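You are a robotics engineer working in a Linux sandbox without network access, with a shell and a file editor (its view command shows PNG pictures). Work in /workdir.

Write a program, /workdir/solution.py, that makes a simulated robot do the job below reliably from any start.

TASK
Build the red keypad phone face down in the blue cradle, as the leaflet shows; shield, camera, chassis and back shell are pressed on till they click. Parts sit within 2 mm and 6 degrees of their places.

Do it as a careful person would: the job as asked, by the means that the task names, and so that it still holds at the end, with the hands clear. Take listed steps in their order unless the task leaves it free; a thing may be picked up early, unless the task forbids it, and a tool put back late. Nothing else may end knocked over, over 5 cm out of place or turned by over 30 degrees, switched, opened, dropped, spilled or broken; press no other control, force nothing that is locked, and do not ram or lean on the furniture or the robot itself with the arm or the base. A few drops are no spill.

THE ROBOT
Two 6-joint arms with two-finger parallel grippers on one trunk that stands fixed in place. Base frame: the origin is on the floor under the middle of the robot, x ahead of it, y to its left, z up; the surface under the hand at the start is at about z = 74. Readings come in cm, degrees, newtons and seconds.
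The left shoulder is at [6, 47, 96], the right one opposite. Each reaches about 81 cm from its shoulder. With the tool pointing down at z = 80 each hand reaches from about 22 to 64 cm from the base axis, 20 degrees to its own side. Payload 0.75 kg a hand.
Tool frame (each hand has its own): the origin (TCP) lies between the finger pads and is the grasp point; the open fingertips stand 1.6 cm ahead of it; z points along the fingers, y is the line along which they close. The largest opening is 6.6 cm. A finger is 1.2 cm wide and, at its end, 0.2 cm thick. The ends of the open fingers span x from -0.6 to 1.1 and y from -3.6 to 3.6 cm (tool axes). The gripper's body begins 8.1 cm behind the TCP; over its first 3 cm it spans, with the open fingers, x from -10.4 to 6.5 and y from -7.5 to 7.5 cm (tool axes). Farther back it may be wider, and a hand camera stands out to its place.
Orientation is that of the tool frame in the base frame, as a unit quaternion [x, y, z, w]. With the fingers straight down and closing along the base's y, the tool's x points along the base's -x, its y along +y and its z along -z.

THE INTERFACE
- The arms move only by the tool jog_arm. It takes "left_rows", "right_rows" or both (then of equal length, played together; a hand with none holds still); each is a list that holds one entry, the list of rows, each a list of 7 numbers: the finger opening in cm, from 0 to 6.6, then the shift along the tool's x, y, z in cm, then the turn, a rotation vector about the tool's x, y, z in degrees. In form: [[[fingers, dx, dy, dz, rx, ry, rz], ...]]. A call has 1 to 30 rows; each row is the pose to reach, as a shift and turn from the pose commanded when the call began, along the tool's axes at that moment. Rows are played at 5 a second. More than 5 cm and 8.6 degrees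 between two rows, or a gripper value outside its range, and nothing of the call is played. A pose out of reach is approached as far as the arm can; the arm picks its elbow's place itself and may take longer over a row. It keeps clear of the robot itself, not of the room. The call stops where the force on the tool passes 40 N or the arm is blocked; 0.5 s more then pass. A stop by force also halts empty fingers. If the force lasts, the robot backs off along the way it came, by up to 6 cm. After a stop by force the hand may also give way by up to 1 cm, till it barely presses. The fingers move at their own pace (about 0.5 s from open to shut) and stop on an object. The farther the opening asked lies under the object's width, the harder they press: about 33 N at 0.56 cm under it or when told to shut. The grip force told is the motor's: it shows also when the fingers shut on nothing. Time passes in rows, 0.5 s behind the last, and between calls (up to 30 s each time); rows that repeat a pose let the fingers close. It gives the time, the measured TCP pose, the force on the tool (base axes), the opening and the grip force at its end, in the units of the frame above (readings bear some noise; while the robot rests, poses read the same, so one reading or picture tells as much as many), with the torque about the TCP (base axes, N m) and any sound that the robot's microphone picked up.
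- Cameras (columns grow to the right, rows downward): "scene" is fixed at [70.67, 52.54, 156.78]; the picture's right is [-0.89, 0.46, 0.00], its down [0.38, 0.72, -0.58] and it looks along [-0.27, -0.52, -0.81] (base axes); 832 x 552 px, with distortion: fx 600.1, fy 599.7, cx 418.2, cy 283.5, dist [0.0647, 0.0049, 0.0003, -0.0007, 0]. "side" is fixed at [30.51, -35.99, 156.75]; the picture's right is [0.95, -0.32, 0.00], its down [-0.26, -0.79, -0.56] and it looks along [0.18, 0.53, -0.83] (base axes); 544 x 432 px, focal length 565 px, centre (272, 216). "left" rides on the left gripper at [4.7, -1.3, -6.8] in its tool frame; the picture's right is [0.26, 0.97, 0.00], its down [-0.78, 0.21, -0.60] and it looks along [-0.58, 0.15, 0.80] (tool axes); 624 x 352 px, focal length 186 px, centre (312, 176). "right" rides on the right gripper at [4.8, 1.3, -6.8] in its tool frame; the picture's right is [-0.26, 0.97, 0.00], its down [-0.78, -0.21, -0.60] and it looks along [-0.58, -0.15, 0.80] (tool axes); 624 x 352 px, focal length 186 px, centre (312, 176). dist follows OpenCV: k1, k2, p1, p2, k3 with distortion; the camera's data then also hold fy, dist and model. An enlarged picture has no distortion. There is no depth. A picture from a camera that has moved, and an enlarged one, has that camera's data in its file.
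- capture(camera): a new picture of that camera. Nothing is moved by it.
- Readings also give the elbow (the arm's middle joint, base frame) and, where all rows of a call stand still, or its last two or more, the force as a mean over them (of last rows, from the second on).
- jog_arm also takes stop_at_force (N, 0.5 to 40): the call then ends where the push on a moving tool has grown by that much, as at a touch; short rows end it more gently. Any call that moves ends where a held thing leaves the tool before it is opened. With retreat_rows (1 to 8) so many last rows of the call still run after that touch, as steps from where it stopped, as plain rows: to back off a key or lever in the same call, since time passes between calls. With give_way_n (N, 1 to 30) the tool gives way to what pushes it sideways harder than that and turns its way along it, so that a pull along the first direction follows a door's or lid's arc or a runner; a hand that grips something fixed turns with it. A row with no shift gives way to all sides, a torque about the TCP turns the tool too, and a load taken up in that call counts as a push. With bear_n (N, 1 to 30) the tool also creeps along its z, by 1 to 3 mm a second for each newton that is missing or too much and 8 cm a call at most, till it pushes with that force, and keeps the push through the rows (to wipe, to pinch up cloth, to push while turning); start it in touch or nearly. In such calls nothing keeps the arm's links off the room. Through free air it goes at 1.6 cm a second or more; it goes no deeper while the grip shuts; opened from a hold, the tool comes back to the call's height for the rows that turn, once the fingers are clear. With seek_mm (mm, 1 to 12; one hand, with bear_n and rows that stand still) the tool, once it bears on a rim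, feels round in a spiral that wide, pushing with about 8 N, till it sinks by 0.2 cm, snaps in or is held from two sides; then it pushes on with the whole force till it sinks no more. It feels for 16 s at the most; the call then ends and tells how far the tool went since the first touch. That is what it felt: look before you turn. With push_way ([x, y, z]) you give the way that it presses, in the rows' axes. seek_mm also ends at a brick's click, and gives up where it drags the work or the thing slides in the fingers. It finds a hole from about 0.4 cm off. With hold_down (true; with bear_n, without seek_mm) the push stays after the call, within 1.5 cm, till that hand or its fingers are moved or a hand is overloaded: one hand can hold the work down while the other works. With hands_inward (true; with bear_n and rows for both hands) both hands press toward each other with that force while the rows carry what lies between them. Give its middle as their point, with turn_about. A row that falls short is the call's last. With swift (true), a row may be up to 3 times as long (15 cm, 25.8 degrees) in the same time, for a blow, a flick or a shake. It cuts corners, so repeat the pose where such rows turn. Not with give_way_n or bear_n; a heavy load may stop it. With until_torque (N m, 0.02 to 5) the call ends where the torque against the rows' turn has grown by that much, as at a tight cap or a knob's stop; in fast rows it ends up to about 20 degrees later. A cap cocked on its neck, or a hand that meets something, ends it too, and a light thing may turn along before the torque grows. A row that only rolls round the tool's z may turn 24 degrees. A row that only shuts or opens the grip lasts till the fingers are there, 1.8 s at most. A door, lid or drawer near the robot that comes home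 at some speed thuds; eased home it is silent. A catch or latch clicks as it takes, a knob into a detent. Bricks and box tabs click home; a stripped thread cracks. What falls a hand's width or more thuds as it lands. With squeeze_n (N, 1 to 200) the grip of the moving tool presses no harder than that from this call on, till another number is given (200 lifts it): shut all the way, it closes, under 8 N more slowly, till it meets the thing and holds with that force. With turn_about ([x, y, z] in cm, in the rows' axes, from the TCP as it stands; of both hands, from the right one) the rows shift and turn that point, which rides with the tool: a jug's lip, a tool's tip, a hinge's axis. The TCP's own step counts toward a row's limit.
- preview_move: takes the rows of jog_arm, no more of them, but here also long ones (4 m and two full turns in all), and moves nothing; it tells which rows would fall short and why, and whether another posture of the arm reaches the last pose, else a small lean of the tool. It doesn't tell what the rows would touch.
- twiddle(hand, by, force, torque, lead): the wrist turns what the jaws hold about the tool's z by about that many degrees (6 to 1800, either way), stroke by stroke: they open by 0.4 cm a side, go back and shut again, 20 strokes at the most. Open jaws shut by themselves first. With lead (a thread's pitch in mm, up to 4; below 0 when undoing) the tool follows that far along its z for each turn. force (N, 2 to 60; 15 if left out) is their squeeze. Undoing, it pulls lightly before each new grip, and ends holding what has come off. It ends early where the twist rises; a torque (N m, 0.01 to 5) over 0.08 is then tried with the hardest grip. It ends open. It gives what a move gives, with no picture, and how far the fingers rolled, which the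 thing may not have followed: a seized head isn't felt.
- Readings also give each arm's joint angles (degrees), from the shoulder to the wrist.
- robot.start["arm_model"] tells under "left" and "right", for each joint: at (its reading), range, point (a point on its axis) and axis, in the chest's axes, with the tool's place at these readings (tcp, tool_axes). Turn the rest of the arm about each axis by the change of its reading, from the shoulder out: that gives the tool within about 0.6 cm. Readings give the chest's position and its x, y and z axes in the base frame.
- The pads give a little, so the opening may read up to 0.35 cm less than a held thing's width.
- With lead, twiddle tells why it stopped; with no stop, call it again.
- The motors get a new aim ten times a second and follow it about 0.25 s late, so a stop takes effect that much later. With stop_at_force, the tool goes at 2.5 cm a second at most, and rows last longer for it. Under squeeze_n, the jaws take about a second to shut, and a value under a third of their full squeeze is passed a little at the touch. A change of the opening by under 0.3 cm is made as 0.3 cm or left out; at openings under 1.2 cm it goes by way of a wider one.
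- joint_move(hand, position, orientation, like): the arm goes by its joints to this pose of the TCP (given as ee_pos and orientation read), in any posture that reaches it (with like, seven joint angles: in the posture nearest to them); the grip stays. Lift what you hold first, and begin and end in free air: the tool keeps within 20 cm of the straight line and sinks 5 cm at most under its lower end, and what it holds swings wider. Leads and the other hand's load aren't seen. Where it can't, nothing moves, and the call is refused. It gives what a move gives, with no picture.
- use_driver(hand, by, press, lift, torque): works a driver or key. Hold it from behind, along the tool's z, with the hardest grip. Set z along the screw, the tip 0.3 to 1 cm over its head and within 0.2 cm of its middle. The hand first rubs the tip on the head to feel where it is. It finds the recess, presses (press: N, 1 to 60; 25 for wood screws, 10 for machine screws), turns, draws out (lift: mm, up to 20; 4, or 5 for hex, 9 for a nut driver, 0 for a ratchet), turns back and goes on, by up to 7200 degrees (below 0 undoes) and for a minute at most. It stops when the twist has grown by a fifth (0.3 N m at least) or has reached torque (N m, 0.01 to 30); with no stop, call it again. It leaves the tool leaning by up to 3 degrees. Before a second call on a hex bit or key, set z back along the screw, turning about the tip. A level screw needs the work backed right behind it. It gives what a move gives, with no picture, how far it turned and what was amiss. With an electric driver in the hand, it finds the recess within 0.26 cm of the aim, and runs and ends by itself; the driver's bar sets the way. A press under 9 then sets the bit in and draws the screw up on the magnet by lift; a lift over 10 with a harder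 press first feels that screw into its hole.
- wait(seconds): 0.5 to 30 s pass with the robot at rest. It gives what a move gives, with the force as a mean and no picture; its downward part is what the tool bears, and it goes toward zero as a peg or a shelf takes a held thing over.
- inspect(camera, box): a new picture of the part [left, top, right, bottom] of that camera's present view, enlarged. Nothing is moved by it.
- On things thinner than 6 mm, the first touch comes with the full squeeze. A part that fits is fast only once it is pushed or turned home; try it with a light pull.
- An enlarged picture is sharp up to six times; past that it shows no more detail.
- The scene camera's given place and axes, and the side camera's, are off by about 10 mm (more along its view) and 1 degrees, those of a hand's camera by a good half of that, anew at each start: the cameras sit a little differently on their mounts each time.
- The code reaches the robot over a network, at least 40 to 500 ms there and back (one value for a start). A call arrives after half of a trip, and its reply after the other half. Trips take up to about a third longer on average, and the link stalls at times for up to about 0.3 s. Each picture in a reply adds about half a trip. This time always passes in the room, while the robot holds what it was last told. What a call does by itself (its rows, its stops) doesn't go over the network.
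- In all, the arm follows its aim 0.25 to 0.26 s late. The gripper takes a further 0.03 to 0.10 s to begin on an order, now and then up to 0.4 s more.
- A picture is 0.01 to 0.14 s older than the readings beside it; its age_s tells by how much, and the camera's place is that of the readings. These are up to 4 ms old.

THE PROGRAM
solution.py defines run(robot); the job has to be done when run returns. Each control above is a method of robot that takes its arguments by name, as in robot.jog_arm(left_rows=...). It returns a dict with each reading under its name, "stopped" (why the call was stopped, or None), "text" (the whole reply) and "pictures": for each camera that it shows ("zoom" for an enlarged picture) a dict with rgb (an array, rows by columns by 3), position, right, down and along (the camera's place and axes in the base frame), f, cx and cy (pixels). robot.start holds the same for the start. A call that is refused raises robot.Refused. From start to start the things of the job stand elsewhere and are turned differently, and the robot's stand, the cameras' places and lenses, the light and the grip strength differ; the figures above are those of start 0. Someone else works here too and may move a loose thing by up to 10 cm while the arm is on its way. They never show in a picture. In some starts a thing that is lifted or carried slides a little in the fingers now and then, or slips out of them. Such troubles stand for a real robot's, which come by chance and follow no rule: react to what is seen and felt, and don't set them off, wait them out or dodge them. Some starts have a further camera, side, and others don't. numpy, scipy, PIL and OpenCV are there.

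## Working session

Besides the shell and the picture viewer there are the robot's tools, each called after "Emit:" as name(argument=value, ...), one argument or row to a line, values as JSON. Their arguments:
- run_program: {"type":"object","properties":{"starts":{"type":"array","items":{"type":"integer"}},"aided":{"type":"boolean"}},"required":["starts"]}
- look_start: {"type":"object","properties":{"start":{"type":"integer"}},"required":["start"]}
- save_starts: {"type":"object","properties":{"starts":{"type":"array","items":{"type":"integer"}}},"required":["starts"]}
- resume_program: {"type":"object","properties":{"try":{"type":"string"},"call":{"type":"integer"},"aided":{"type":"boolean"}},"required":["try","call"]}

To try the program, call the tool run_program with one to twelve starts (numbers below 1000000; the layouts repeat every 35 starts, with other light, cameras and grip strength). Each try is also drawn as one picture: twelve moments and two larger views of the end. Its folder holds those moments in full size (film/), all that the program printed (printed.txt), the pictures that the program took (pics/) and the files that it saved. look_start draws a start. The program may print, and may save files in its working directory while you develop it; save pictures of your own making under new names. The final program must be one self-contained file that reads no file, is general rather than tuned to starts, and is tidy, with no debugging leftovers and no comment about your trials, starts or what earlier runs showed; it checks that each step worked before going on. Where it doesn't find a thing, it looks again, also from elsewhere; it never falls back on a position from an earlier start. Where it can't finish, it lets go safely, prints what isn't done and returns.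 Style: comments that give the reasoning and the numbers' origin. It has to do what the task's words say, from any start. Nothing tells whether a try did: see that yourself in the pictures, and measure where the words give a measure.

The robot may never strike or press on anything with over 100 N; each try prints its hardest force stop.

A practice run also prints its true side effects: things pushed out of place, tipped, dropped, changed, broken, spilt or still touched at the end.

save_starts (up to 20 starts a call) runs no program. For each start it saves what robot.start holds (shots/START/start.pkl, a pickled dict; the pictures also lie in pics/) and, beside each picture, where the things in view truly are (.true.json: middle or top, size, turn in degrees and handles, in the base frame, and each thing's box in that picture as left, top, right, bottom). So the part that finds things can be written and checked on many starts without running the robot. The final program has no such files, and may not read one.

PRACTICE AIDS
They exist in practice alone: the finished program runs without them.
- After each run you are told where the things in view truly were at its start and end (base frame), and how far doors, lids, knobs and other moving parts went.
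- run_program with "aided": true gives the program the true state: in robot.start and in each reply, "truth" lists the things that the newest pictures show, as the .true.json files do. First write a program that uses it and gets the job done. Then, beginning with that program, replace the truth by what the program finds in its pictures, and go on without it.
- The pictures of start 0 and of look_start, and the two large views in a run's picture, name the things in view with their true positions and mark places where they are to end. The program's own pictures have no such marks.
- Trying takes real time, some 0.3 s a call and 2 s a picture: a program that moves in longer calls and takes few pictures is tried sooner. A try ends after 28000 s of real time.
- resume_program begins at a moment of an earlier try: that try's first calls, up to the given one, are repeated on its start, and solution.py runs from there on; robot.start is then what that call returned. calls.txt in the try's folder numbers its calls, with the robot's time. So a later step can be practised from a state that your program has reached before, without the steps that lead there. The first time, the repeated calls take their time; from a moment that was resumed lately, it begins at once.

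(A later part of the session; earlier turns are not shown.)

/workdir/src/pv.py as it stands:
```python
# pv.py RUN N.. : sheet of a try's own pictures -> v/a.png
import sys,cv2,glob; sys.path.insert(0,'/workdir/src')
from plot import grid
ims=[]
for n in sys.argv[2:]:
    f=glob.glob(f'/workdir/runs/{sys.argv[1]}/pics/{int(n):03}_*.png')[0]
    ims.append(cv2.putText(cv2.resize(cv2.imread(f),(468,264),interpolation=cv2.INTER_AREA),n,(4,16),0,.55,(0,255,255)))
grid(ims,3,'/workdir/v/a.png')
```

```bash
cd /workdir && cat src/dev.py && cat mk.py && cat src/offl.py && cat lg.sh && cat src/brief.py
```

```text
# dev wrapper: logging, overlays, snapshots, resume
import os
os.environ['OPENBLAS_NUM_THREADS']='1'; os.environ['OMP_NUM_THREADS']='1'
import sys,time,pickle,traceback,functools,json,glob,re
import h_job,f_scene,d_arm,g_plan
from h_job import *
cv2.setNumThreads(1)
np.set_printoptions(precision=2,suppress=True,linewidth=220)
NAMES={'front housing':'housing','display module':'display','rubber keypad':'keypad','earpiece capsule':'earpiece','blue microphone':'microphone','green main board':'board','processor shield':'shield','camera module':'camera','brass buzzer motor':'buzzer','grey chassis':'chassis','round loudspeaker':'loudspeaker','white torch lamp':'lamp','yellow battery':'battery','red back shell':'shell'}
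class G: f=None; calls=0; t=0; n=0; B=None; depth=0; truth={}; stops=[]
def log(*a):
    if G.f: print(f'[{G.calls} {G.t:.0f}]'+' '*G.depth,*a,file=G.f,flush=True)
def wrapped(d,p=360): return (d+p/2)%p-p/2
def fmt(T): return f'({T[0,3]:.2f} {T[1,3]:.2f} {T[2,3]:.2f} h{heading(T):.1f} t{tilt(T):.1f})'
class Proxy:
    def __init__(s,r): s._r=r; s.start=r.start; s.Refused=r.Refused
    def __getattr__(s,n):
        f=getattr(s._r,n)
        def g(**k):
            r=G.reply=f(**k); G.calls+=1; G.t=r.get('t',G.t)
            if r.get('stopped'): log('STOPPED',r['stopped']); G.stops.append(G.calls)
            extra=[l for l in r['text'].split('\n') if not re.match(r'(t:|left_|right_|chest|left joints|right joints|truth)',l)] if n not in('capture','inspect') else []
            extra=[l for l in extra if not l.startswith('stop')]
            if extra: log('TEXT',' | '.join(extra)[:400])
            for t in r.get('truth') or []:
                if isinstance(t,dict) and t.get('name') in NAMES: G.truth[NAMES[t['name']]]=t
            return r
        return g
def state(B):
    return dict(parts=[(p.pose,p.grip,p.spread,p.known) for p in B.scene.parts],active=B.active and B.active.hand,
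        fitted=[p.name for p in B.scene.parts if p.fitted],misc=(B.taken_from,B.hold_seen),
        arms=[{**{k:v for k,v in vars(a).items() if k not in('robot','fingers','held','reply','whole','other')},'held':a.held and a.held.name} for a in B.arms])
def restore(B,st):
    P={p.name:p for p in B.scene.parts}
    for p,s in zip(B.scene.parts,st['parts']): p.pose,p.grip,p.spread,p.known=s
    for a,s in zip(B.arms,st['arms']): vars(a).update({k:v for k,v in s.items() if k!='band'}); a.held=P.get(s['held'])
    B.active=next((a for a in B.arms if a.hand==st['active']),None); [setattr(p,'fitted',p.name in st['fitted']) for p in B.scene.parts]; B.taken_from,B.hold_seen=st.get('misc',(None,False))
def overlay(S,arm,pic,tool):
    tool=tool@inverse(arm.tool)@arm.tool_at(pic.joints); things=S.things()+arm.riders(tool)
    E=Edges(pic,tool@arm.mount,things,range(len(things)),spacing=5); im=(255*(pic.rgb[...,::-1]/255.)**0.7).astype(np.uint8).copy()
    if len(E.thing):
        off,m=E.search(3); w=weigh(off,m,np.zeros(len(m)),1.2)[1]
        for p,x in zip(E.pixel,w): cv2.circle(im,tuple(int(16*v) for v in p),12,(0,255,0) if x>.5 else (255,0,255),-1,cv2.LINE_AA,4)
    return im
def pack(p):
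    return dict(png=cv2.imencode('.jpg',p.rgb,[cv2.IMWRITE_JPEG_QUALITY,98,cv2.IMWRITE_JPEG_SAMPLING_FACTOR,cv2.IMWRITE_JPEG_SAMPLING_FACTOR_444])[1],f=p.f,centre=p.centre,read_pose=p.read_pose,joints=p.joints)
def unpack(d):
    T=d['read_pose']; p=Picture(dict(rgb=cv2.imdecode(d['png'],1),f=d['f'],cx=d['centre'][0]+.5,cy=d['centre'][1]+.5,right=T[:3,0],down=T[:3,1],along=T[:3,2],position=T[:3,3]),d['f']<200); p.joints=d['joints']; return p
def wrap(cls,name,before=None,after=None,indent=True):
    f=getattr(cls,name)
    @functools.wraps(f)
    def g(*a,**k):
        c=before(*a,**k) if before else None; G.depth+=indent
        try: r=f(*a,**k)
        finally: G.depth-=indent
        if after: after(c,r,*a,**k)
        return r
    setattr(cls,name,g)
def install():
    def fit_b(S,arm,pics,tool,doubt,*a): return state(G.B),arm.held and arm.held.grip
    def fit_a(c,r,S,arm,pics,tool,doubt,*a):
        if sys._getframe(2).f_code.co_name=='refind' and S.shares.get(sys._getframe(2).f_locals['part'],0)<sys._getframe(2).f_locals['share']+0.08: return
        G.n+=1; near=[p for p in S.parts if p in S.shares and length(p.centre()-r[:3,3])<7]
        log(f'fit#{G.n} {arm.hand[0]} agr{S.agreement:.2f} inn',difference(r,arm.tool),' '.join(f'{p.name[:5]}{S.shares[p]:.2f}' for p in near),*(('grip',difference(arm.held.grip,c[1])) if arm.held else ()))
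        im=np.hstack([overlay(S,arm,p,r) for p in pics]); arm.riders(r)
        cv2.imwrite(f'look/{G.n:03}.jpg',cv2.putText(im,str(G.n),(4,16),0,.55,(0,255,255)),[cv2.IMWRITE_JPEG_QUALITY,88])
        pickle.dump(dict(state=c[0],hand=arm.hand,pics=[pack(p) for p in pics],tool=tool,doubt=doubt,out=r),open(f'look/{G.n:03}.pkl','wb'))
    wrap(Scene,'fit',fit_b,fit_a)
    def rest_a(c,r,bd,part,spot,relief):
        log('resting',part.name,spot,' '.join(f'{v:.2f}{fmt(T)}' for v,T,_ in r[:3]))
        G.n+=1; pickle.dump(dict(state=state(G.B),hand=G.B.active.hand,pics=[pack(bd.picture)],part=part.name,spot=spot),open(f'look/{G.n:03}r.pkl','wb'))
    wrap(Backdrop,'resting',None,rest_a)
    wrap(Scene,'find',None,lambda c,r,S,arm,p,w,*a: log('find',p.name,r,fmt(p.pose)))
    wrap(Scene,'refind',lambda S,a,p,*x: p.pose,lambda c,r,S,a,p,*x: log('refind',p.name,difference(p.pose,c)) if c is not p.pose else None)
    wrap(Scene,'settle',lambda S,a,p,*x: (p.pose,S.shares.get(p,0)),lambda c,r,S,a,p,*x: log('settle',p.name,'was',difference(c[0],p.twin(p.goal(),c[0])),f'{c[1]:.2f}','kept' if c[0] is p.pose else f'now {S.shares.get(p,0):.2f}'))
    wrap(h_job,'calibrate_mount',None,lambda c,r,arm: log('mount',r,difference(arm.mount,arm.read_mount)))
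    wrap(Builder,'hunt',lambda B,p,*x: log('hunt',p.name))
    def pick_b(B,arm,p,g):
        pickle.dump(state(B),open(f'state_{G.calls}.pkl','wb')); t=p.pose@g; log('PICK',p.name,fmt(p.pose),arm.hand,f'lean{180-tilt(t):.0f} camlow{t[2,0]<0} room{float(arm.room(t)):.1f} tip',carry(g,TIP),f'z{carry(g,TIP_CORNERS)[:,2].min():.2f} w{grip_width(p,g):.2f}')
    wrap(Builder,'pick',pick_b,lambda c,r,B,arm,p,g: log('picked',bool(arm.held),p.known,'gap',arm.gap,*(('vs plan',difference(inverse(p.grip),g)) if arm.held else ())))
    def put_b(B,arm,place,precise):
        p=arm.held; log('PUT',p.name,fmt(place()),precise,f'room{float(arm.room(place()@inverse(p.grip))):.1f}'); return p
    def put_a(p,r,B,arm,place,precise): log('put done' if not arm.held else 'put REPLAN',precise,p.known,fmt(p.pose),'off',difference(p.pose,p.twin(p.goal() if precise else place(),p.pose)))
    wrap(Builder,'put',put_b,put_a)
    a0=Builder.aim
    def aim(B,arm,place,planned):
        try: r=a0(B,arm,place,planned)
        except Stopped: log('put REPLAN',difference(arm.held.grip,planned),B.hold_seen); raise
        log('aim',difference(arm.held.pose,arm.held.twin(place(),arm.held.pose)),'raised',round((r@arm.held.grip)[2,3]-place()[2,3],2)); return r
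    Builder.aim=aim
    wrap(Builder,'check',None,lambda c,r,B,arm,p,*x: r or log('CHECK FAILED',p.name,B.scene.shares.get(p)))
    wrap(Scene,'look',None,lambda c,r,S,*x: r or log('LOOK FAILED'),False)
    wrap(Scene,'orient',lambda S,a,p,*x: p.pose,lambda c,r,S,a,p,*x: log('ORIENT',p.name,fmt(c),'->',fmt(p.pose)) if length(difference(p.twin(p.pose,c),c)[3:])>30 else None)
    wrap(Builder,'confirm',lambda B,ps: log('confirm'),lambda c,r,B,ps: log('confirmed',r is None,r and r.name,*[f'{p.name}:{B.scene.shares.get(p,0):.2f}{p.offset()[:3]}' for p in ps]))
    wrap(Builder,'refit',lambda B,p: log('REFIT',p.name,p.known,p.offset()),lambda c,r,B,p: log('refitted',p.name,p.offset()))
    f0=Builder.land
    def land(*a): r=f0(*a); log('land' if r else 'land CAUGHT',carry(a[0].tool,TIP)-carry(a[1],TIP)); return r
    Builder.land=staticmethod(land)
    wrap(Builder,'press',lambda B,p: (pickle.dump(state(B),open(f'state_{G.calls}.pkl','wb')),log('PRESS',p.name)),lambda c,r,B,p: log('pressed',[a.snaps for a in B.arms],'off',difference(p.pose,p.twin(p.goal(),p.pose))))
    wrap(Arm,'edge',lambda a,goal,*x,**k: goal-carry(a.tool,TIP),lambda c,r,a,goal,*x,**k: log('edge want',c,'miss',carry(a.tool,TIP)-goal,'F',G.reply[a.hand+'_ft_force']))
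    wrap(Arm,'straight',None,lambda c,r,a,T,*x,**k: log('straight miss',difference(a.tool,T),'band',a.band_offset))
    wrap(Arm,'grip',lambda a,*x,**k: carry(a.tool,TIP),lambda c,r,a,o,*x,**k: log('grip',round(float(o),2),'gap',a.gap,'force',G.reply[a.hand+'_grasp_force'],'moved',carry(a.tool,TIP)-c))
    def jog_a(c,r,a,cmds,**k):
        if sys._getframe(2).f_code.co_name=='bear_down': log('bear tip',carry(a.tool,TIP),'F',G.reply[a.hand+'_ft_force'])
        pickle.dump(dict(call=G.calls,hand=a.hand,t=G.t,before=c[0],cmd0=a.linkage.backward(c[1]),band=c[2],cmds=a.linkage.backward(cmds),after=a.joints,ok=r,opt=k,why=sys._getframe(2).f_code.co_name,F=G.reply[a.hand+'_ft_force'],held=a.held and a.held.name),G.moves); G.moves.flush()
    G.moves=open('moves.pkl','wb'); wrap(Arm,'jog',lambda a,*x,**k:(a.joints,a.command,a.band_offset.copy()),jog_a,False)
    def part_b(B,p):
        log('=====',p.name); pickle.dump(state(B),open(f'state_{G.calls}.pkl','wb'))
    wrap(Builder,'fit',part_b)
    wrap(Builder,'survey',None,lambda c,r,B: compare(B))
def main(robot,script,resume=None):
    os.makedirs('look',exist_ok=True); G.f=open('log.txt','w'); install(); t0=time.time()
    P=Proxy(robot)
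    if resume: P.start=pickle.load(open(os.path.dirname(resume)+'/start.pkl','rb'))
    pickle.dump(dict(P.start),open('start.pkl','wb'))
    B=G.B=Builder(P)
    if resume:
        restore(B,pickle.load(open(resume,'rb'))); G.calls=int(re.findall(r'state_(\d+)',resume)[0])
    try: script(B)
    except Exception: print(''.join(traceback.format_exc().splitlines(True)[-5:])[-500:]); log(traceback.format_exc())
    pickle.dump(state(B),open(f'state_{G.calls}.pkl','wb'))
    print(f'calls {G.calls} t {G.t:.0f} real {time.time()-t0:.0f} cpu {time.process_time():.0f} stops {G.stops} fitted {sum(p.fitted for p in B.scene.parts)}')
def layout_truth(s):
    T={}
    for f in glob.glob(f'/workdir/shots/{s%35}/pics/*.true.json'):
        for t in json.load(open(f))['things']:
            if t['name'] in NAMES: T[NAMES[t['name']]]=t
    h=T['housing']['centre']; o=np.array([min((46.5,51.5),key=lambda v:abs(v+6.5-h[0])),min((12,7,2,-3),key=lambda v:abs(v+10-h[1])),74])
    return T,o
def compare(B):
    T,o=layout_truth(int(re.findall(r'start(\d+)',os.getcwd())[0])); bad=[]
    for p in B.scene.parts:
        if p.name not in T: continue
        t=T[p.name]; d=p.centre()-(np.array(t['centre'])-o); dy=wrapped(heading(p.pose)-t['yaw']-90,p.period) if p.period else 0
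        line=f"{p.name} {p.known} d{d} yaw{dy:.0f} tilt{tilt(p.pose):.0f}/{t['tilt']}"; log(line)
        if not p.known or length(d)>.2 or abs(tilt(p.pose)-t['tilt'])>4 or abs(dy)>3: bad.append(line)
    print('survey:',bad or 'ok')
# usage: mk.py  -> dev stub, whole job;  mk.py part,part,... [state.pkl]  -> dev stub that fits these parts only
import sys,os
if len(sys.argv)==1:
    body='''    try: B.build()
    except dev.Trouble as t: print('TROUBLE',t); dev.log('TROUBLE',t)
    B.insist(B.finish)'''; r=None
else:
    names=sys.argv[1].split(','); r=os.path.abspath(sys.argv[2]) if len(sys.argv)>2 else None
    body=f'''    if {r is None}: B.survey()
    for p in B.scene.parts:
        if p.name in {names}: B.fit(p); p.fitted=True
    B.insist(B.finish)'''
open('/workdir/solution.py','w').write(f'''import sys; sys.path.insert(0,'/workdir/src')
import dev
def script(B):
{body}
def run(robot): dev.main(robot,script,{r!r})
''')
# offline helpers: rebuild a Builder from a saved look
import sys,glob,pickle,os; sys.path.insert(0,'/workdir/src')
import dev
from h_job import *
class R:
    Refused=Exception
    def __init__(s,run): s.start=pickle.load(open(f'/workdir/runs/{run}/start.pkl','rb'))
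_B={}
def builder(run):
    if run not in _B: _B[run]=Builder(R(run))
    return _B[run]
def at_state(run,n):
    B=builder(run); dev.restore(B,pickle.load(open(f'/workdir/runs/{run}/state_{n}.pkl','rb'))); return B
def at_look(run,n):
    f=n if isinstance(n,str) else glob.glob(f'/workdir/runs/{run}/look/{n:03}*.pkl')[0]
    d=pickle.load(open(f,'rb')); B=builder(run); dev.restore(B,d['state'])
    return B,next(a for a in B.arms if a.hand==d['hand']),[dev.unpack(p) for p in d['pics']],d
def part(B,n): return next(p for p in B.scene.parts if p.name==n)
#!/bin/bash
# lg.sh RUN [from-part] [width] [to-part] : short log
f=$(ls -d /workdir/runs/$1)/log.txt
sed -n "/===== ${2:-housing}/,/===== ${4:-zzz}/p" $f | grep -a -v -E "edge want|straight miss|fit#|grip [0-9]|resting|bear tip|settle|stops so far|land \[" | sed -E 's/ +/ /g; s/camlow(True|False) //' | cut -c1-${3:-150}
# brief.py 'RUN*' : one line per start and part with anything unusual
import sys,glob,re
for d in sorted(glob.glob('/workdir/runs/'+sys.argv[1])):
    out=[];cur=None;ev='';c0=0
    def flush(c):
        if cur and not re.fullmatch(r'P[lr]SK?(!c)?|P[lr]S!c',ev): out.append(f'{cur[:5]}@{c0}:{ev}')
    for l in open(d+'/log.txt',errors='ignore'):
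        m=re.match(r'\[(\d+) ',l)
        if not m:
            if 'Error' in l: ev+=' ERROR '+l.strip()[:80]
            continue
        c=int(m[1])
        if '=====' in l: flush(c); cur=l.split()[-1]; ev=''; c0=c
        elif 'PICK' in l: ev+='P'+('l' if ' left ' in l else 'r')
        elif 'picked False' in l: ev+='x'
        elif 'PUT' in l: ev+='S' if ') True' in l else 'd'
        elif 'REPLAN' in l: ev+='~'
        elif 'CAUGHT' in l: ev+='^'
        elif ' hunt ' in l: ev+='h'
        elif 'find ' in l and ' False' in l and 'refind' not in l: ev+='?'
        elif 'PRESS' in l: ev+='!'
        elif 'heard: snap' in l: ev+='c'
        elif 'STOPPED' in l: ev+='[slip]' if 'left the tool' in l else '[FORCE]'
        elif 'out of reach' in l: ev+='[reach]' if not ev.endswith('[reach]') else ''
        elif 'LOOK FAILED' in l: ev+='L'
        elif 'CHECK FAILED' in l: ev+='C'
        elif 'REFIT' in l: ev+='[REFIT]'
        elif 'ORIENT' in l: ev+='O'
        elif 'confirmed' in l and 'False' in l: ev+='[unconfirmed]'
        elif 'TROUBLE' in l: ev+=' TROUBLE'
    flush(c); print(d.split('/')[-1],c,' '.join(out))
```

```bash
cd /workdir && cat src/d_arm.py
```

```text
from a_geometry import *
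from c_vision import *

# --------------------------------------------------------------------- arm

MOVING = [0, 1, 3, 4, 5, 6]  # the third of the seven joints is locked
# Friction: a joint stands still while its command minus its angle lies in a band, but for a slow creep toward the
# band's middle. Middle and half width in degrees, and the share crept in one call; fitted to small moves in free air.
BAND_MIDDLE = np.array([0.0, -1.48, -0.43, 0.05, -0.02, 0.05])
BAND_HALF = np.array([0.2, 1.22, 0.52, 0.13, 0.25, 0.23])
CREEP = np.array([0.11, 0.03, 0.15, 0.02, 0.08, 0.05])
# The robot plays each pose with a random error: so many degrees in each joint, and so many cm along the arm.
JITTER, REACH_JITTER = np.array([0.06, 0.17, 0.1, 0.12, 0.13, 0.17]), 0.06
STIFFNESS = np.array([1.5, 5.0, 6.5, 0.5, 2.5, 0.25])  # N m a degree, from pressing on the table
OPEN = 6.6
TIP = np.array([0.3, 0.0, 1.6])  # between the fingertips, in the tool's frame


class Linkage:
    """Kinematics of one arm in the base frame: waist, shoulder, elbow and a three-axis wrist."""

    def __init__(self, start, hand):
        model = start["arm_model"][hand]
        points = np.array(model["point"])
        self.shoulder = points[1] + start["chest position"]
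        upper = points[3] - points[1]
        self.upper, self.fore, self.hand = map(length, (upper, points[5] - points[3], model["tcp"] - points[5]))
        # The upper arm is cranked: it leans forward by this much at a reading of zero.
        forward = np.cross(model["axis"][1], UP)
        self.crank = np.degrees(np.arctan2(upper @ forward, upper[2])) - model["at"][1]
        mirror = np.sign(model["axis"][0][2])
        self.signs = np.array([mirror, 1, 1, mirror, 1, mirror])
        self.limits = np.array(model["range"])[MOVING]
        self.farthest = self.limits[1, 1] - 0.3  # the shoulder's forward limit is what ends the reach

    def forward(self, joints):
        a = np.moveaxis(joints * self.signs, -1, 0)
        return (pose(place=self.shoulder) @ spin(2, a[0]) @ spin(1, a[1] + self.crank) @ shift(0, 0, self.upper)
                @ spin(1, a[2] - self.crank) @ shift(0, 0, self.fore)
                @ spin(2, a[3]) @ spin(1, a[4]) @ shift(0, 0, self.hand) @ spin(2, a[5]))

    def backward(self, T):
        """Joint angles with the elbow up and the wrist bent down; a pose out of reach gives a straight arm."""
        wrist = T[..., :3, 3] - self.hand * T[..., :3, 2] - self.shoulder
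        waist = np.degrees(np.arctan2(wrist[..., 1], wrist[..., 0]))
        cosine = (length(wrist) ** 2 - self.upper ** 2 - self.fore ** 2) / (2 * self.upper * self.fore)
        bend = np.arccos(np.clip(cosine, -1, 1))
        dip = np.arctan2(self.fore * np.sin(bend), self.upper + self.fore * np.cos(bend))
        lean = angle(wrist, UP) - np.degrees(dip)
        bend = np.degrees(bend)
        M = inverse(spin(2, waist) @ spin(1, lean + bend)) @ T
        wrist_angles = np.degrees([np.arctan2(M[..., 1, 2], M[..., 0, 2]), np.arccos(np.clip(M[..., 2, 2], -1, 1)),
                                   np.arctan2(M[..., 2, 1], -M[..., 2, 0])])
        return np.stack([waist, lean - self.crank, bend + self.crank, *wrist_angles], -1) * self.signs

    def room(self, joints):
        """Degrees left before a joint's limit, a nearly straight elbow or a nearly straight wrist."""
        to_limit = np.minimum(joints - self.limits[:, 0], self.limits[:, 1] - joints).min(-1)
        return np.minimum(to_limit, np.minimum((joints[..., 2] - self.crank - 18) / 2, joints[..., 4] - 15))


class Arm:
    """One arm: where its tool truly is in the scene, learnt from its camera, and how to bring it somewhere."""

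    # Errors to be learnt: the scene's pose in the base frame, joint zeros, sag of the joints under their load,
    # and a fixed error of the tool's frame. Their usual sizes come from fits to many views.
    DOUBT = np.r_[10, 10, 1, 0.7, 0.7, 8, np.full(6, 3.0), np.full(3, 0.7), np.full(3, 0.1), np.full(3, 0.4)]
    UNEXPLAINED = np.r_[np.full(3, 0.03), np.full(3, 0.08)]

    def __init__(self, robot, hand):
        self.robot, self.hand, self.linkage = robot, hand, Linkage(robot.start, hand)
        self.side = np.sign(self.linkage.shoulder[1])
        self.snaps, self.held, self.other = 0, None, None
        self.read(robot.start)
        self.command, self.opening = self.linkage.forward(self.joints), OPEN
        self.read_mount = inverse(self.command) @ Picture(robot.start["pictures"][hand]).read_pose
        self.mount, self.calibrated, self.cast = self.read_mount, False, np.zeros(3)
        self.band_offset, self.jitter, self.adrift = np.zeros(6), np.zeros(6), False
        self.base, self.errors, self.error_spread = np.eye(4), np.zeros(len(self.DOUBT)), spread(self.DOUBT)
        self.fixes, self.leftover = [], np.zeros(6)
        self.fingers = [Thing("finger", finger(side)) for side in SIDES]

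    # ---- where the tool is

    def read(self, reply):
        tool = pose(Rotation.from_quat(reply[self.hand + "_orientation"]).as_matrix(), reply[self.hand + "_ee_pos"])
        self.joints, self.gap = self.linkage.backward(tool), reply[self.hand + "_finger_gap"]
        self.just_read = True

    def _sagged(self, joints, errors):
        """True joint angles: the zeros are off, and shoulder, elbow and wrist yield with their level lever."""
        linkage, true = self.linkage, joints + errors[..., 6:12]
        upper, fore = sine(joints[..., 1] + linkage.crank), sine(joints[..., 1] + joints[..., 2])
        hand = sine(joints[..., 1] + joints[..., 2] + joints[..., 4] * np.cos(np.radians(joints[..., 3])))
        true[..., [1, 2, 4]] += errors[..., 12:15] * vector(upper + fore + 0.3 * hand, fore + 0.3 * hand, hand)
        return true

    def _ends(self, errors):
        return inverse(nudged(self.base, errors[..., :6])), nudged(np.eye(4), errors[..., 15:])

    def _model(self, joints, errors):
        before, after = self._ends(errors)
        return before @ self.linkage.forward(self._sagged(joints, errors)) @ after

    def _sensitivity(self, joints):
        """The modelled tool poses and their derivatives by the errors."""
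        count = len(self.errors)
        tools = self._model(joints[..., None, :], self.errors + 1e-3 * np.eye(count + 1, count, -1))
        return tools[..., 0, :, :], np.swapaxes(difference(tools[..., 1:, :, :], tools[..., :1, :, :]), -1, -2) / 1e-3

    def _nearness(self, joints):
        """What the model left unexplained at the last fix still holds close to that posture."""
        return np.exp(-length(joints - self.fixes[-1][0]) / 25) if self.fixes else np.zeros(np.shape(joints)[:-1])

    def tool_at(self, joints):
        return nudged(self._model(joints, self.errors), self._nearness(joints)[..., None] * self.leftover)

    def joints_for(self, tools):
        before, after = self._ends(self.errors)
        true = self.linkage.backward(inverse(before) @ tools @ inverse(after))
        leftover = self._nearness(true - self.errors[6:12])[..., None] * self.leftover
        true = self.linkage.backward(inverse(before) @ nudged(tools, -leftover) @ inverse(after))
        joints = true
        for _ in range(3):
            joints = joints + true - self._sagged(joints, self.errors)
        return joints

    def room(self, tools):
        """Degrees that the joints have to spare at these tool poses; negative where they are out of reach."""
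        joints = self.joints_for(tools)
        true_bend = self._sagged(joints, self.errors)[..., 2] - self.linkage.crank
        return np.minimum(self.linkage.room(joints), (true_bend - 18) / 2)

    @property
    def tool(self):
        return self.tool_at(self.joints)

    def tool_spread(self):
        slopes = self._sensitivity(self.joints)[1]
        return slopes @ self.error_spread @ slopes.T + spread(self.UNEXPLAINED * (2.5 - self._nearness(self.joints)))

    def learn(self, tool):
        """Note where the tool was seen to be, and fit the errors to all such fixes."""
        # Fixes from nearly the same posture share their error, so the newest stands for them all.
        self.fixes = [fix for fix in self.fixes if length(fix[0] - self.joints) > 6] + [(self.joints, tool)]
        joints, seen = map(np.array, zip(*self.fixes))
        for _ in range(3):
            tools, slopes = self._sensitivity(joints)
            misses = difference(seen, tools) / self.UNEXPLAINED
            weights = 1 / np.sqrt(1 + np.mean(misses ** 2, 1) / 100)[:, None]
            rows = (slopes * (weights / self.UNEXPLAINED)[..., None]).reshape(-1, len(self.errors))
            self.error_spread = np.linalg.inv(rows.T @ rows + spread(1 / self.DOUBT))
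            pull = rows.T @ (misses * weights).ravel() - self.errors / self.DOUBT ** 2
            self.errors = self.errors + self.error_spread @ pull
        self.leftover = difference(tool, self._model(self.joints, self.errors))

    # ---- pictures

    def picture(self, point=None, across=None):
        """A new picture: the whole view, or an enlargement that is so many cm high at a point of the tool's frame."""
        if point is None:
            shot = self.robot.capture(camera=self.hand)["pictures"][self.hand]
        else:
            whole = Picture(self.robot.start["pictures"][self.hand])
            seen = carry(inverse(self.mount), point)
            half = whole.size / 2 * np.clip(across * whole.f / seen[2] / whole.size[1], 1 / 6, 1)
            middle = np.clip(whole.pixels(seen), half, whole.size - half)
            box = np.rint(np.r_[middle - half, middle + half]).astype(int).tolist()
            shot = self.robot.inspect(camera=self.hand, box=box)["pictures"]["zoom"]
        picture = Picture(shot, point is None)
        # A picture's place tells how the arm has crept since the last move. It disagrees with the move's own reading
        # by up to 1 mm, depending on the posture, so the two are tied together anew after each move.
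        if self.just_read:
            change = difference(inverse(self.linkage.forward(self.joints)) @ picture.read_pose, self.read_mount)
            self.read_mount = nudged(self.read_mount, (1 - 0.6 * self._nearness(self.joints)) * change)
            self.just_read = False
        picture.joints = self.joints = self.linkage.backward(picture.read_pose @ inverse(self.read_mount))
        return picture

    def riders(self, tool):
        """The fingers and what they hold, posed for this pose of the tool."""
        for thing, side in zip(self.fingers, SIDES):
            thing.pose = tool @ shift(0, side * self.gap / 2, 0)
        if self.held:
            self.held.pose = tool @ self.held.grip
        return self.fingers + [self.held] * bool(self.held)

    # ---- moving

    def release(self):
        """Note that the held part has left the fingers."""
        self.riders(self.tool)
        self.held.grip, self.held.known, self.held = None, False, None

    def heed(self, reply):
        """Take in the reply to a move. Raises Stopped if the robot has cut the move short."""
        self.read(reply)
        # A push fit snaps as it goes home and pops if it comes out again.
        sounds = reply["text"].partition("heard:")[2].partition("\n")[0]
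        self.snaps += sounds.count("snap") - sounds.count("pop")
        short = "out of reach" in reply["text"]
        self.adrift |= short
        # After a stop the robot commands both arms to about where they are; only a move by the joints makes it certain.
        for arm in (self, self.other) if reply["stopped"] else ():
            arm.read(reply)
            arm.command, arm.adrift = arm.linkage.forward(arm.joints + arm.band(arm.joints)[0]), True
        if self.held and (self.gap < 0.1 or "left the tool" in reply["text"]):
            self.release()
            raise Stopped
        if reply["stopped"] or short:
            raise Stopped

    def jog(self, commands, **options):
        """Play poses of the base frame as rows, with more between them where a step would be too long."""
        while len(commands):
            batch = [self.command]
            while len(commands) and len(batch) <= 30:
                step = difference(commands[0], batch[-1])
                pieces = int(max(length(step[:3]) / 4.5, length(step[3:]) / 8)) + 1
                batch.append(nudged(batch[-1], step / pieces))
                commands = commands[1:] if pieces == 1 else commands
            rows = difference(inverse(self.command) @ np.array(batch[1:]), np.eye(4))
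            self.command = batch[-1]
            rows = [[self.opening, *row] for row in rows.tolist()]
            self.heed(self.robot.jog_arm(**{self.hand + "_rows": [rows]}, **options))

    def jump(self, tool):
        """A move by the joints, in free air, to a pose of the base frame."""
        with suppress(self.robot.Refused):
            reply = self.robot.joint_move(hand=self.hand, position=tool[:3, 3].tolist(),
                                          orientation=Rotation.from_matrix(tool[:3, :3]).as_quat().tolist(),
                                          like=np.insert(self.linkage.backward(tool), 2, 0).tolist())
            self.command, self.adrift = tool, False
            self.heed(reply)

    def grip(self, opening, seconds=0.5, **options):
        """Work the fingers, with a fine move that keeps their tips in place and down, then rest till they are there."""
        self.opening = float(np.clip(opening, 0, OPEN))
        self.edge(carry(self.tool, TIP) - 0.04 * UP, True, **options)
        self.heed(self.robot.wait(seconds=seconds))

    def band(self, joints):
        """Middles and half widths of the friction bands. The shoulder's sinks and widens as the arm reaches out."""
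        lever = sine(joints[..., 1] + self.linkage.crank) + sine(joints[..., 1] + joints[..., 2])
        load = (lever - 1.6)[..., None] * np.eye(6)[1]
        return BAND_MIDDLE + self.band_offset - 0.9 * load, BAND_HALF + 0.5 * load

    def follow(self, path, pace):
        """Go through joint angles, at pace cm a row. Each command leads by the band, so all joints set off together."""
        path = np.vstack([self.joints, path])
        steps = np.abs(difference(self.linkage.forward(path[1:]), self.linkage.forward(path[:-1])))
        cost = np.r_[0, np.cumsum(np.maximum(length(steps[:, :3]) / pace, length(steps[:, 3:]) / 6) + 1e-6)]
        # The first rows take up the bands, and the last ones slow down.
        marks = np.r_[0, 0, np.arange(0.4, cost[-1] - 0.5), max(cost[-1] - 0.25, cost[-1] * 0.7), cost[-1]]
        rows = np.array([np.interp(marks, cost, joint) for joint in path.T]).T
        ways = np.diff(rows[1:], axis=0)
        leads = np.clip(ways[np.clip(np.arange(len(rows)) - 2, 0, None)] / 0.03, -1, 1)
        middles, halves = self.band(rows)
        commands = rows + middles + leads * halves
        commands[0] = (commands[1] + self.linkage.backward(self.command)) / 2
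        self.jog(self.linkage.forward(commands))
        self.jitter = np.zeros(6)

    def straight(self, tool, pace=0.8):
        """A straight move of the tool to a pose of the scene."""
        start = self.tool
        self.follow(self.joints_for(nudged(start, np.outer(np.linspace(0.1, 1, 10), difference(tool, start)))), pace)

    def edge(self, goal, touching=False, upright=0.6, **options):
        """A fine move that brings the fingertips to a point; upright is the weight of a miss in height. The command is
        only shifted, since the robot plays turns with an error of about 0.3 degrees. The shift allows for the joints
        that will stick, and keeps the shoulder's command off its limit."""
        before, commanded = self.joints, self.linkage.backward(self.command)
        probes = 0.01 * np.eye(6)
        tools = self.tool_at(np.vstack([before, before + probes]))
        here = carry(tools, TIP)
        point_slopes, turn_slopes = (here[1:] - here[0]) / 0.01, difference(tools[1:], tools[0])[:, 3:] / 0.01
        command_slopes = (self.linkage.backward(nudged(self.command, probes[:3])) - commanded) / 0.01
        middle, half = self.band(before)
        wrist = carry(self.command, [0, 0, -self.linkage.hand])
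        along = REACH_JITTER * unit(wrist - self.linkage.shoulder) @ command_slopes
        draws = DICE.normal(size=(20, 1, 7)) @ np.vstack([np.diag(JITTER), along])
        draws = np.vstack([draws, -draws])

        def slack(shifts):
            """Each joint's command, counted from the middle of its band. A small shift keeps most of the last error."""
            kept = 0.8 * np.exp(-length(shifts) / 1.5)[..., None] * self.jitter
            return commanded + shifts @ command_slopes - middle - before + kept

        def motion(slacks):
            return slacks - np.clip(slacks, -half, half) * (1 - CREEP)

        def merit(shifts):
            moved = motion(slack(shifts) + draws)
            miss = (here[0] + moved @ point_slopes - goal) * [1, 1, upright]
            beyond = np.maximum(commanded[1] + shifts @ command_slopes[:, 1] - self.linkage.farthest, 0)
            badness = np.mean(length(miss) ** 2 + (0.04 * length(moved @ turn_slopes)) ** 2, 0)
            return -badness - (0.01 * length(shifts)) ** 2 - beyond ** 2

        way = self.base[:3, :3] @ (goal - here[0])
        step = max((climb(merit, way, spread([size] * 3), 9) for size in (0.2, 0.8)), key=lambda found: found[1])[0]
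        # A row that stands still makes the wrist wander, by 1 mm at the tips.
        step, pieces = unit(step) * max(length(step), 0.04), int(length(step) / 0.25) + 1
        self.jog(nudged(self.command, np.outer(np.arange(1, pieces + 1) / pieces, np.r_[step, 0, 0, 0])), **options)
        if not touching:
            # How each joint has moved tells the error that it was played with; a little of that error is lasting.
            usual, grid = np.hypot(JITTER, along), np.linspace(-4, 4, 41)[:, None]
            guesses = slack(step) + grid * usual
            misses = (motion(guesses) + before - self.joints) / (0.06 + 0.15 * usual)
            odds = np.exp(-0.5 * grid ** 2) * (np.exp(-0.5 * misses ** 2) + 1e-9)
            told = self.linkage.backward(self.command) - middle - before
            error = np.sum(odds * guesses, 0) / odds.sum(0) - told
            self.jitter, self.band_offset = 0.9 * error, 0.98 * self.band_offset - 0.1 * error

    def bear_down(self, point, forces, snaps):
        """Press with a point of the tool's frame that rests on something, harder and harder till so many snaps are
        heard or the point slides off. Each joint's command leads by its own share of the load: a command that is
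        merely lowered would also push sideways, with some two thirds of the force."""
        heights = carry(self.linkage.forward(self.joints + 0.01 * np.eye(7, 6, -1)), point)[:, 2]
        per_newton = np.degrees(heights[0] - heights[1:]) / STIFFNESS
        rest, spot, wanted, last = self.linkage.backward(self.command), carry(self.tool, point), self.snaps + snaps, 0
        for force in np.minimum(forces, (self.linkage.farthest - rest[1]) / per_newton[1]):
            ramp = np.r_[np.linspace(last, force, 6)[1:], force, force]
            self.jog(self.linkage.forward(rest + np.outer(ramp, per_newton)))
            last = force
            if self.snaps >= wanted or length((carry(self.tool, point) - spot)[:2]) > 0.3:
                break
        self.jog(self.linkage.forward(rest + np.outer(np.linspace(last, 0, 5)[1:], per_newton)))
```

```bash
cd /workdir && python3 src/pv.py 045_start2107 1253 1280 1283 1288 1298 1299 1304 1305 1308 1323 1324 1326 1329 1334 1335 1349 1350 1367
```

```text
(no output)
```

View /workdir/v/a.png

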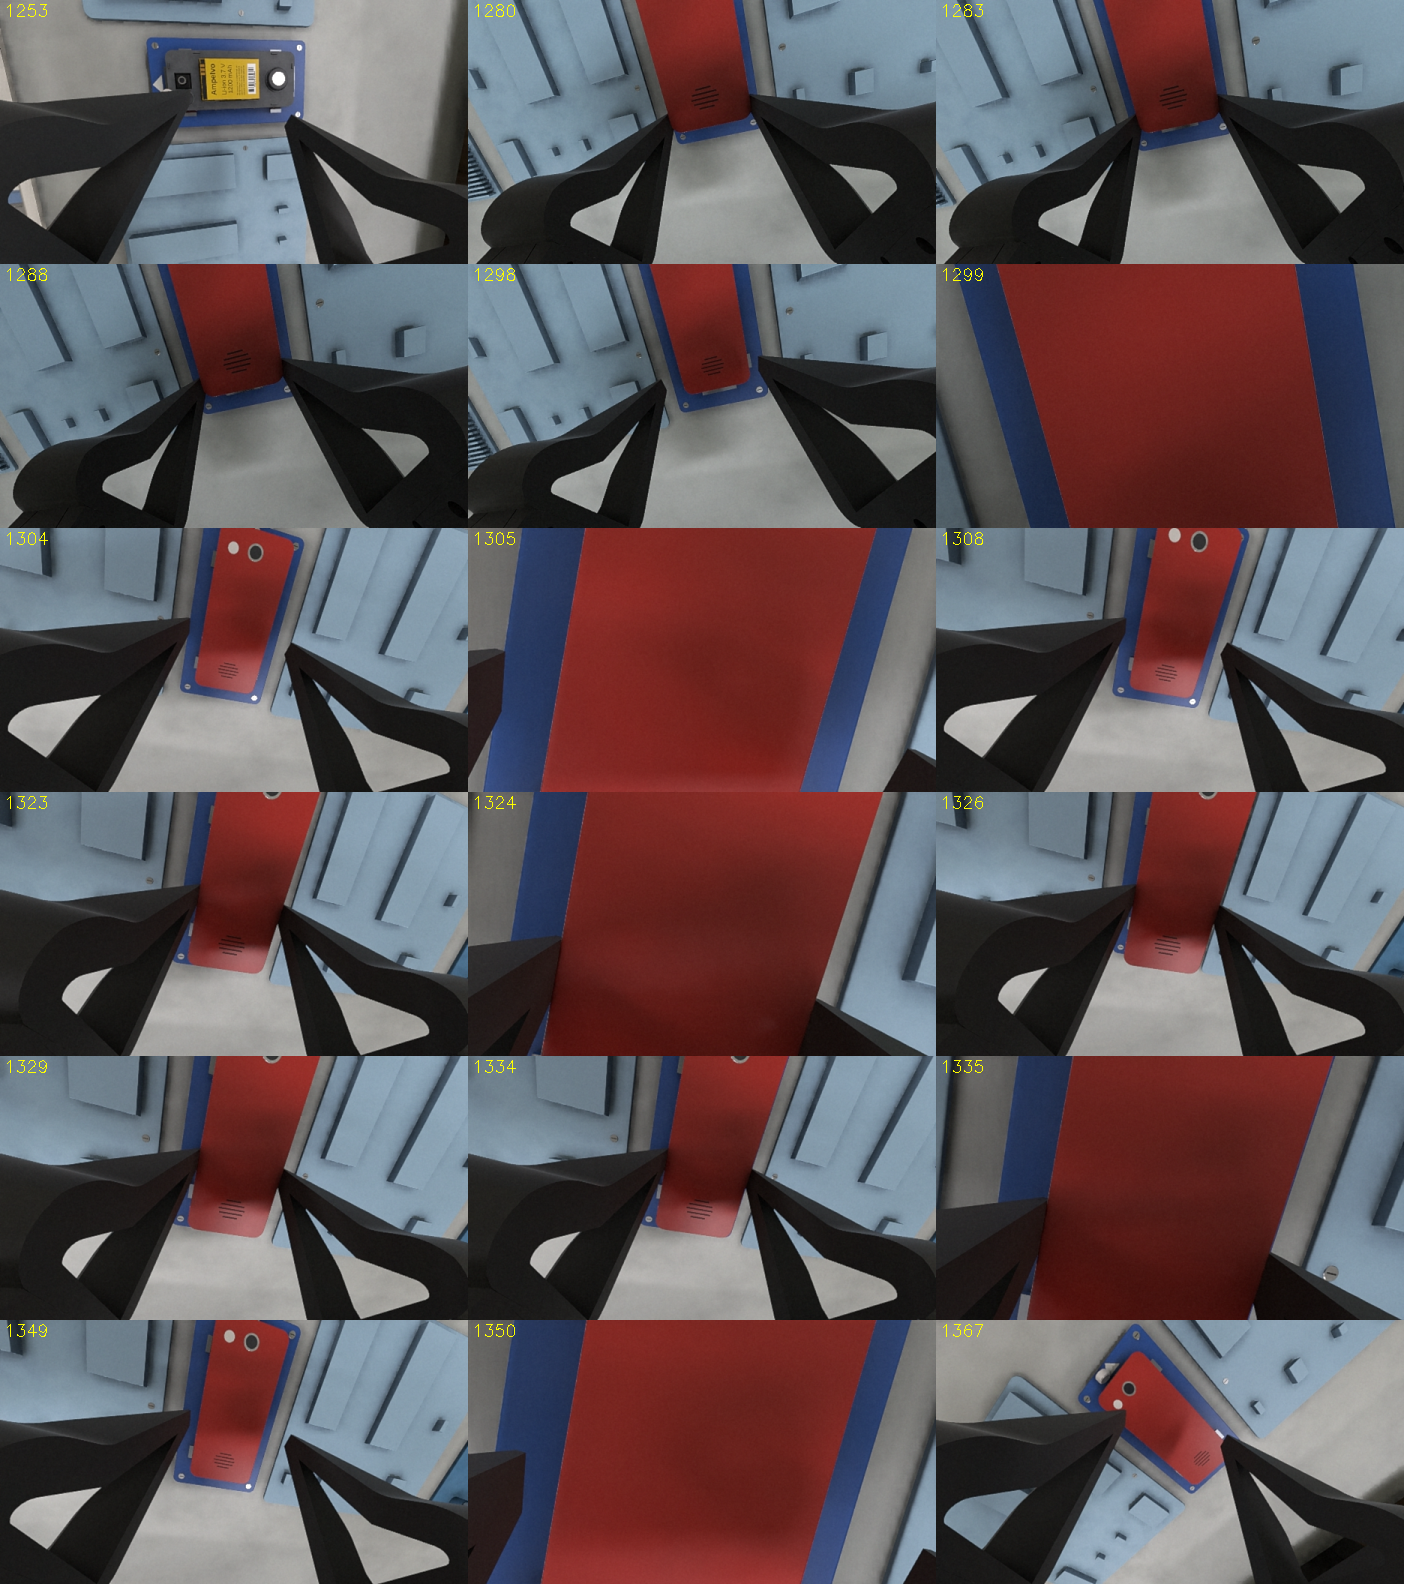

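```bash
cd /workdir && for b in 036 041 044; do python3 src/brief.py "$b*" | grep -o -E "^[0-9]+_start[0-9]+|(shell|chass|board|batte)@[0-9]+:[^ ]+" | tr '\n' ' ' | sed -E 's/ (0[0-9]+_start)/\n\1/g'; echo; done
```

```text
036_start38 board@709:PrS^ batte@1166:PrS^^
036_start40 board@529:Prd[slip]hPlxhPlxhPlxhPlxhPlxhPlxhPlxhPlS batte@1217:PrdhPlxPlxPlS shell@1357:PrdhPlS!c
036_start50 batte@834:PrdhPlS
036_start54 board@360:PrdhPlS batte@877:PrdhPlS shell@965:PrdhPlS!c
036_start55 board@778:PrS^[slip]hPrS^^^^^^PrS^^^^^^hPrxPrS chass@1369:PlxPlS!c batte@1542:PrS^^[unconfirmed] shell@1673:PrS!!PrS!c
036_start57 board@387:PrxPrS^ batte@936:PrS^^[reach][FORCE][reach]dhPlS^[unconfirmed]
036_start59 board@510:PrxPrS batte@941:PrdhPlS
036_start62 board@705:hPlS batte@908:PrS^
036_start63 board@554:PrS^
036_start64 board@367:PrSPlxPlxPlS^ chass@686:PlxPlxPlS!c batte@874:PrdhPlxPlS shell@989:PrxPrxPrxPrS!c
036_start65
036_start69 board@355:PrS^ board@657:h 
041_start100 batte@963:PrS^^^ shell@1063:PrS^!c
041_start103 board@834:PrdhPlS^ batte@1488:PrS^
041_start108 chass@1066:PlS^^!c batte@1294:PrS^^
041_start44 board@381:PrdhPlS batte@889:PrdhPlS[unconfirmed][REFIT] shell@1036:PrdhPlS!c
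041_start47
041_start48 chass@1207:PlS^^^^!c batte@1435:PrS^^^
041_start52 board@590:PrdhPlS batte@1178:PrS[unconfirmed][REFIT]
041_start61 board@496:PrxPrS^^^^^PlxPlxPlxPlxPlxPlShPlxPlxPrS shell@1267:PrS^!c
041_start66
041_start90 board@1159:h?PrxPrxPrxPrSh batte@1420:PrS[unconfirmed][REFIT] shell@1502:PrS^!c
041_start92 board@788:hPrS batte@989:PrS^[unconfirmed][REFIT] shell@1170:PrS!c!cPlx!c!cPlS!c
041_start97 batte@786:PrdhPlS 
044_start110 board@375:PrdhPlS batte@840:PrdhPlS[unconfirmed][REFIT] shell@963:Prd~dhPlS!c
044_start115 batte@799:PrdhPrS
044_start116 batte@779:PrdhPlS
044_start119 chass@668:PlS^!c
044_start124 board@340:PrxPrxhPrxPrxhPrdhPlS batte@898:PrdhPlS shell@1010:PrxPrdhPlS!c
044_start125 chass@764:PlS^!c batte@940:PrS[unconfirmed][REFIT]
044_start128 batte@754:PrdhPlS
044_start135
044_start140 shell@944:PrxPrdhPlxPlS!c
044_start142 shell@804:PrdhPlS!c
044_start143
044_start144 shell@813:PrdhPlS!c 
```

```bash
cd /workdir && for r in 041_start44 041_start52 041_start90 041_start92 044_start110 044_start125; do echo "--- $r"; grep -a -A14 "confirmed False" runs/$r/log.txt | grep -a -v -E "edge want|straight miss|grip [0-9]|resting|bear tip|settle" | sed -E 's/ +/ /g' | cut -c1-220 | head -9; done; grep -a "confirmed False" runs/04[14]*/log.txt | cut -c1-90
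```

```text
--- 041_start44
[1027 1527] confirmed False loudspeaker chassis:0.81[ 0.03 0.01 -0.01] loudspeaker:0.69[0.07 0.1 0.12] lamp:0.81[-0.03 -0. 0. ] battery:0.77[0.01 0.03 0. ]
[1027 1527] REFIT loudspeaker True [ 0.07 0.1 0.12 8.35 -4.26 -0.02]
[1027 1527] ===== loudspeaker
[1027 1527] hunt loudspeaker
[1029 1533] fit#295 l agr0.74 inn [ 0. -0.01 -0. -0.03 0.07 -0.05] 
[1030 1533] fit#297 l agr0.71 inn [-0.01 0. 0.01 -0.01 0.03 0.01] 
[1030 1533] fit#298 l agr0.71 inn [-0.01 0. 0.01 -0. 0.02 0.01] 
[1030 1533] fit#299 l agr0.71 inn [-0.01 0. 0.01 0. 0.02 0.01] 
[1030 1533] find loudspeaker True (-4.29 0.06 2.70 h-83.1 t0.3)
--- 041_start52
[1232 1407] confirmed False loudspeaker chassis:0.81[-0.09 -0.03 -0. ] loudspeaker:0.71[ 0.11 -0.05 0.19] lamp:0.82[ 0.02 0.01 -0.02] battery:0.76[ 0.02 -0.02 -0.01]
[1232 1407] REFIT loudspeaker True [ 0.11 -0.05 0.19 -0.03 -11.87 -0. ]
[1232 1407] ===== loudspeaker
[1232 1407] hunt loudspeaker
[1234 1412] fit#358 r agr0.75 inn [ 0. 0.02 -0.01 0.07 0.08 -0.01] 
[1235 1412] fit#360 r agr0.71 inn [-0.02 0.01 0. 0. -0. -0.01] 
[1235 1412] fit#361 r agr0.71 inn [-0.02 0.01 0. -0. -0. -0.02] 
[1235 1412] fit#362 r agr0.71 inn [-0.02 0.01 0. -0. -0. -0.02] 
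[1235 1412] find loudspeaker True (-4.35 -0.05 2.71 h-24.2 t0.1)
--- 041_start90
[1493 1743] confirmed False loudspeaker chassis:0.81[-0.04 0.03 -0.01] loudspeaker:0.71[ 0.12 -0.04 0.13] lamp:0.84[ 0.01 -0.02 -0. ] battery:0.80[-0.02 -0.02 -0.01]
[1493 1743] REFIT loudspeaker True [ 0.12 -0.04 0.13 -2.01 -14.38 -0.04]
[1493 1743] ===== loudspeaker
[1493 1743] hunt loudspeaker
[1495 1747] fit#419 r agr0.77 inn [ 0.02 0.01 0.03 0.06 -0.02 0.01] 
[1496 1747] fit#421 r agr0.71 inn [-0.02 -0.04 -0.01 0.03 -0.02 0.02] 
[1496 1747] fit#422 r agr0.71 inn [-0.01 -0.04 -0.01 0.03 -0.02 0.01] 
[1496 1747] fit#423 r agr0.71 inn [-0.01 -0.03 -0.01 0.02 -0.02 0. ] 
[1496 1747] find loudspeaker True (-4.34 0.01 2.71 h-65.7 t0.2)
--- 041_start92
[1161 1521] confirmed False loudspeaker chassis:0.83[ 0.01 -0.08 -0.01] loudspeaker:0.68[ 0.12 -0.07 0.27] lamp:0.83[-0.01 -0.02 -0.02] battery:0.81[-0.02 -0.01 -0.01]
[1161 1521] REFIT loudspeaker True [ 0.12 -0.07 0.27 -5.21 -13.9 0.02]
[1161 1521] ===== loudspeaker
[1161 1521] hunt loudspeaker
[1163 1527] fit#349 r agr0.75 inn [ 0.01 -0.02 -0.01 0.01 0.01 -0.01] 
[1164 1527] fit#351 r agr0.73 inn [-0. 0.01 0.01 -0. 0.03 0.01] 
[1164 1527] fit#352 r agr0.73 inn [-0. 0.01 0.01 -0.01 0.02 0.01] 
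[1164 1527] fit#353 r agr0.73 inn [-0. 0.01 0.01 -0.02 0.02 0.01] 
[1164 1527] find loudspeaker True (-4.33 -0.04 2.71 h-21.1 t0.2)
--- 044_start110
[954 1396] confirmed False loudspeaker chassis:0.81[-0.02 -0.01 -0.01] loudspeaker:0.70[0.08 0.09 0.15] lamp:0.76[-0.01 -0. -0.01] battery:0.71[0.01 0.02 0.01]
[954 1396] REFIT loudspeaker True [ 0.08 0.09 0.15 8.41 -2.92 -0.01]
[954 1396] ===== loudspeaker
[954 1396] hunt loudspeaker
[956 1403] fit#275 l agr0.74 inn [-0.03 0.03 -0.02 0. 0.09 -0.02] 
[957 1403] fit#277 l agr0.71 inn [-0.01 0.01 -0. -0.03 0.03 0.03] 
[957 1403] fit#278 l agr0.72 inn [-0.01 0. -0. -0.02 0.02 0.02] 
[957 1403] fit#279 l agr0.72 inn [-0.01 0. -0. -0.02 0.02 0.03] 
[957 1403] find loudspeaker True (-4.27 0.02 2.71 h78.2 t0.1)
--- 044_start125
[989 1342] confirmed False loudspeaker chassis:0.82[ 0.02 0.03 -0. ] loudspeaker:0.67[ 0.11 -0.07 0.14] lamp:0.84[ 0. -0.01 -0.01] battery:0.80[ 0.05 -0.01 0. ]
[989 1342] REFIT loudspeaker True [ 0.11 -0.07 0.14 -5.77 -14.48 -0.05]
[989 1342] ===== loudspeaker
[989 1342] hunt loudspeaker
[991 1348] fit#286 r agr0.80 inn [-0. -0.01 -0. 0.05 0.05 -0. ] 
[992 1348] fit#288 r agr0.75 inn [-0. 0. 0.01 -0. 0.01 -0. ] 
[992 1348] fit#289 r agr0.75 inn [-0. 0. 0.01 -0. 0.01 -0. ] 
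[992 1348] fit#290 r agr0.75 inn [-0. 0. 0.01 -0. 0.01 -0. ] 
[992 1348] fit#291 r agr0.75 inn [-0. 0. 0.01 -0. 0.01 -0. ] 
runs/041_start44/log.txt:[1027 1527] confirmed False loudspeaker chassis:0.81[ 0.03  0.01 
runs/041_start48/log.txt:[695 686] confirmed False display housing:0.64[-0.04 -0.    0.01]
runs/041_start52/log.txt:[1232 1407] confirmed False loudspeaker chassis:0.81[-0.09 -0.03 
runs/041_start61/log.txt:[453 556] confirmed False microphone housing:0.68[-0.03  0.03  0.
runs/041_start90/log.txt:[1493 1743] confirmed False loudspeaker chassis:0.81[-0.04  0.03 
runs/041_start92/log.txt:[1161 1521] confirmed False loudspeaker chassis:0.83[ 0.01 -0.08 
runs/044_start110/log.txt:[954 1396] confirmed False loudspeaker chassis:0.81[-0.02 -0.01 
runs/044_start125/log.txt:[989 1342] confirmed False loudspeaker chassis:0.82[ 0.02  0.03 
runs/044_start143/log.txt:[524 683] confirmed False housing housing:0.72[-0.15  0.03  0.01
```

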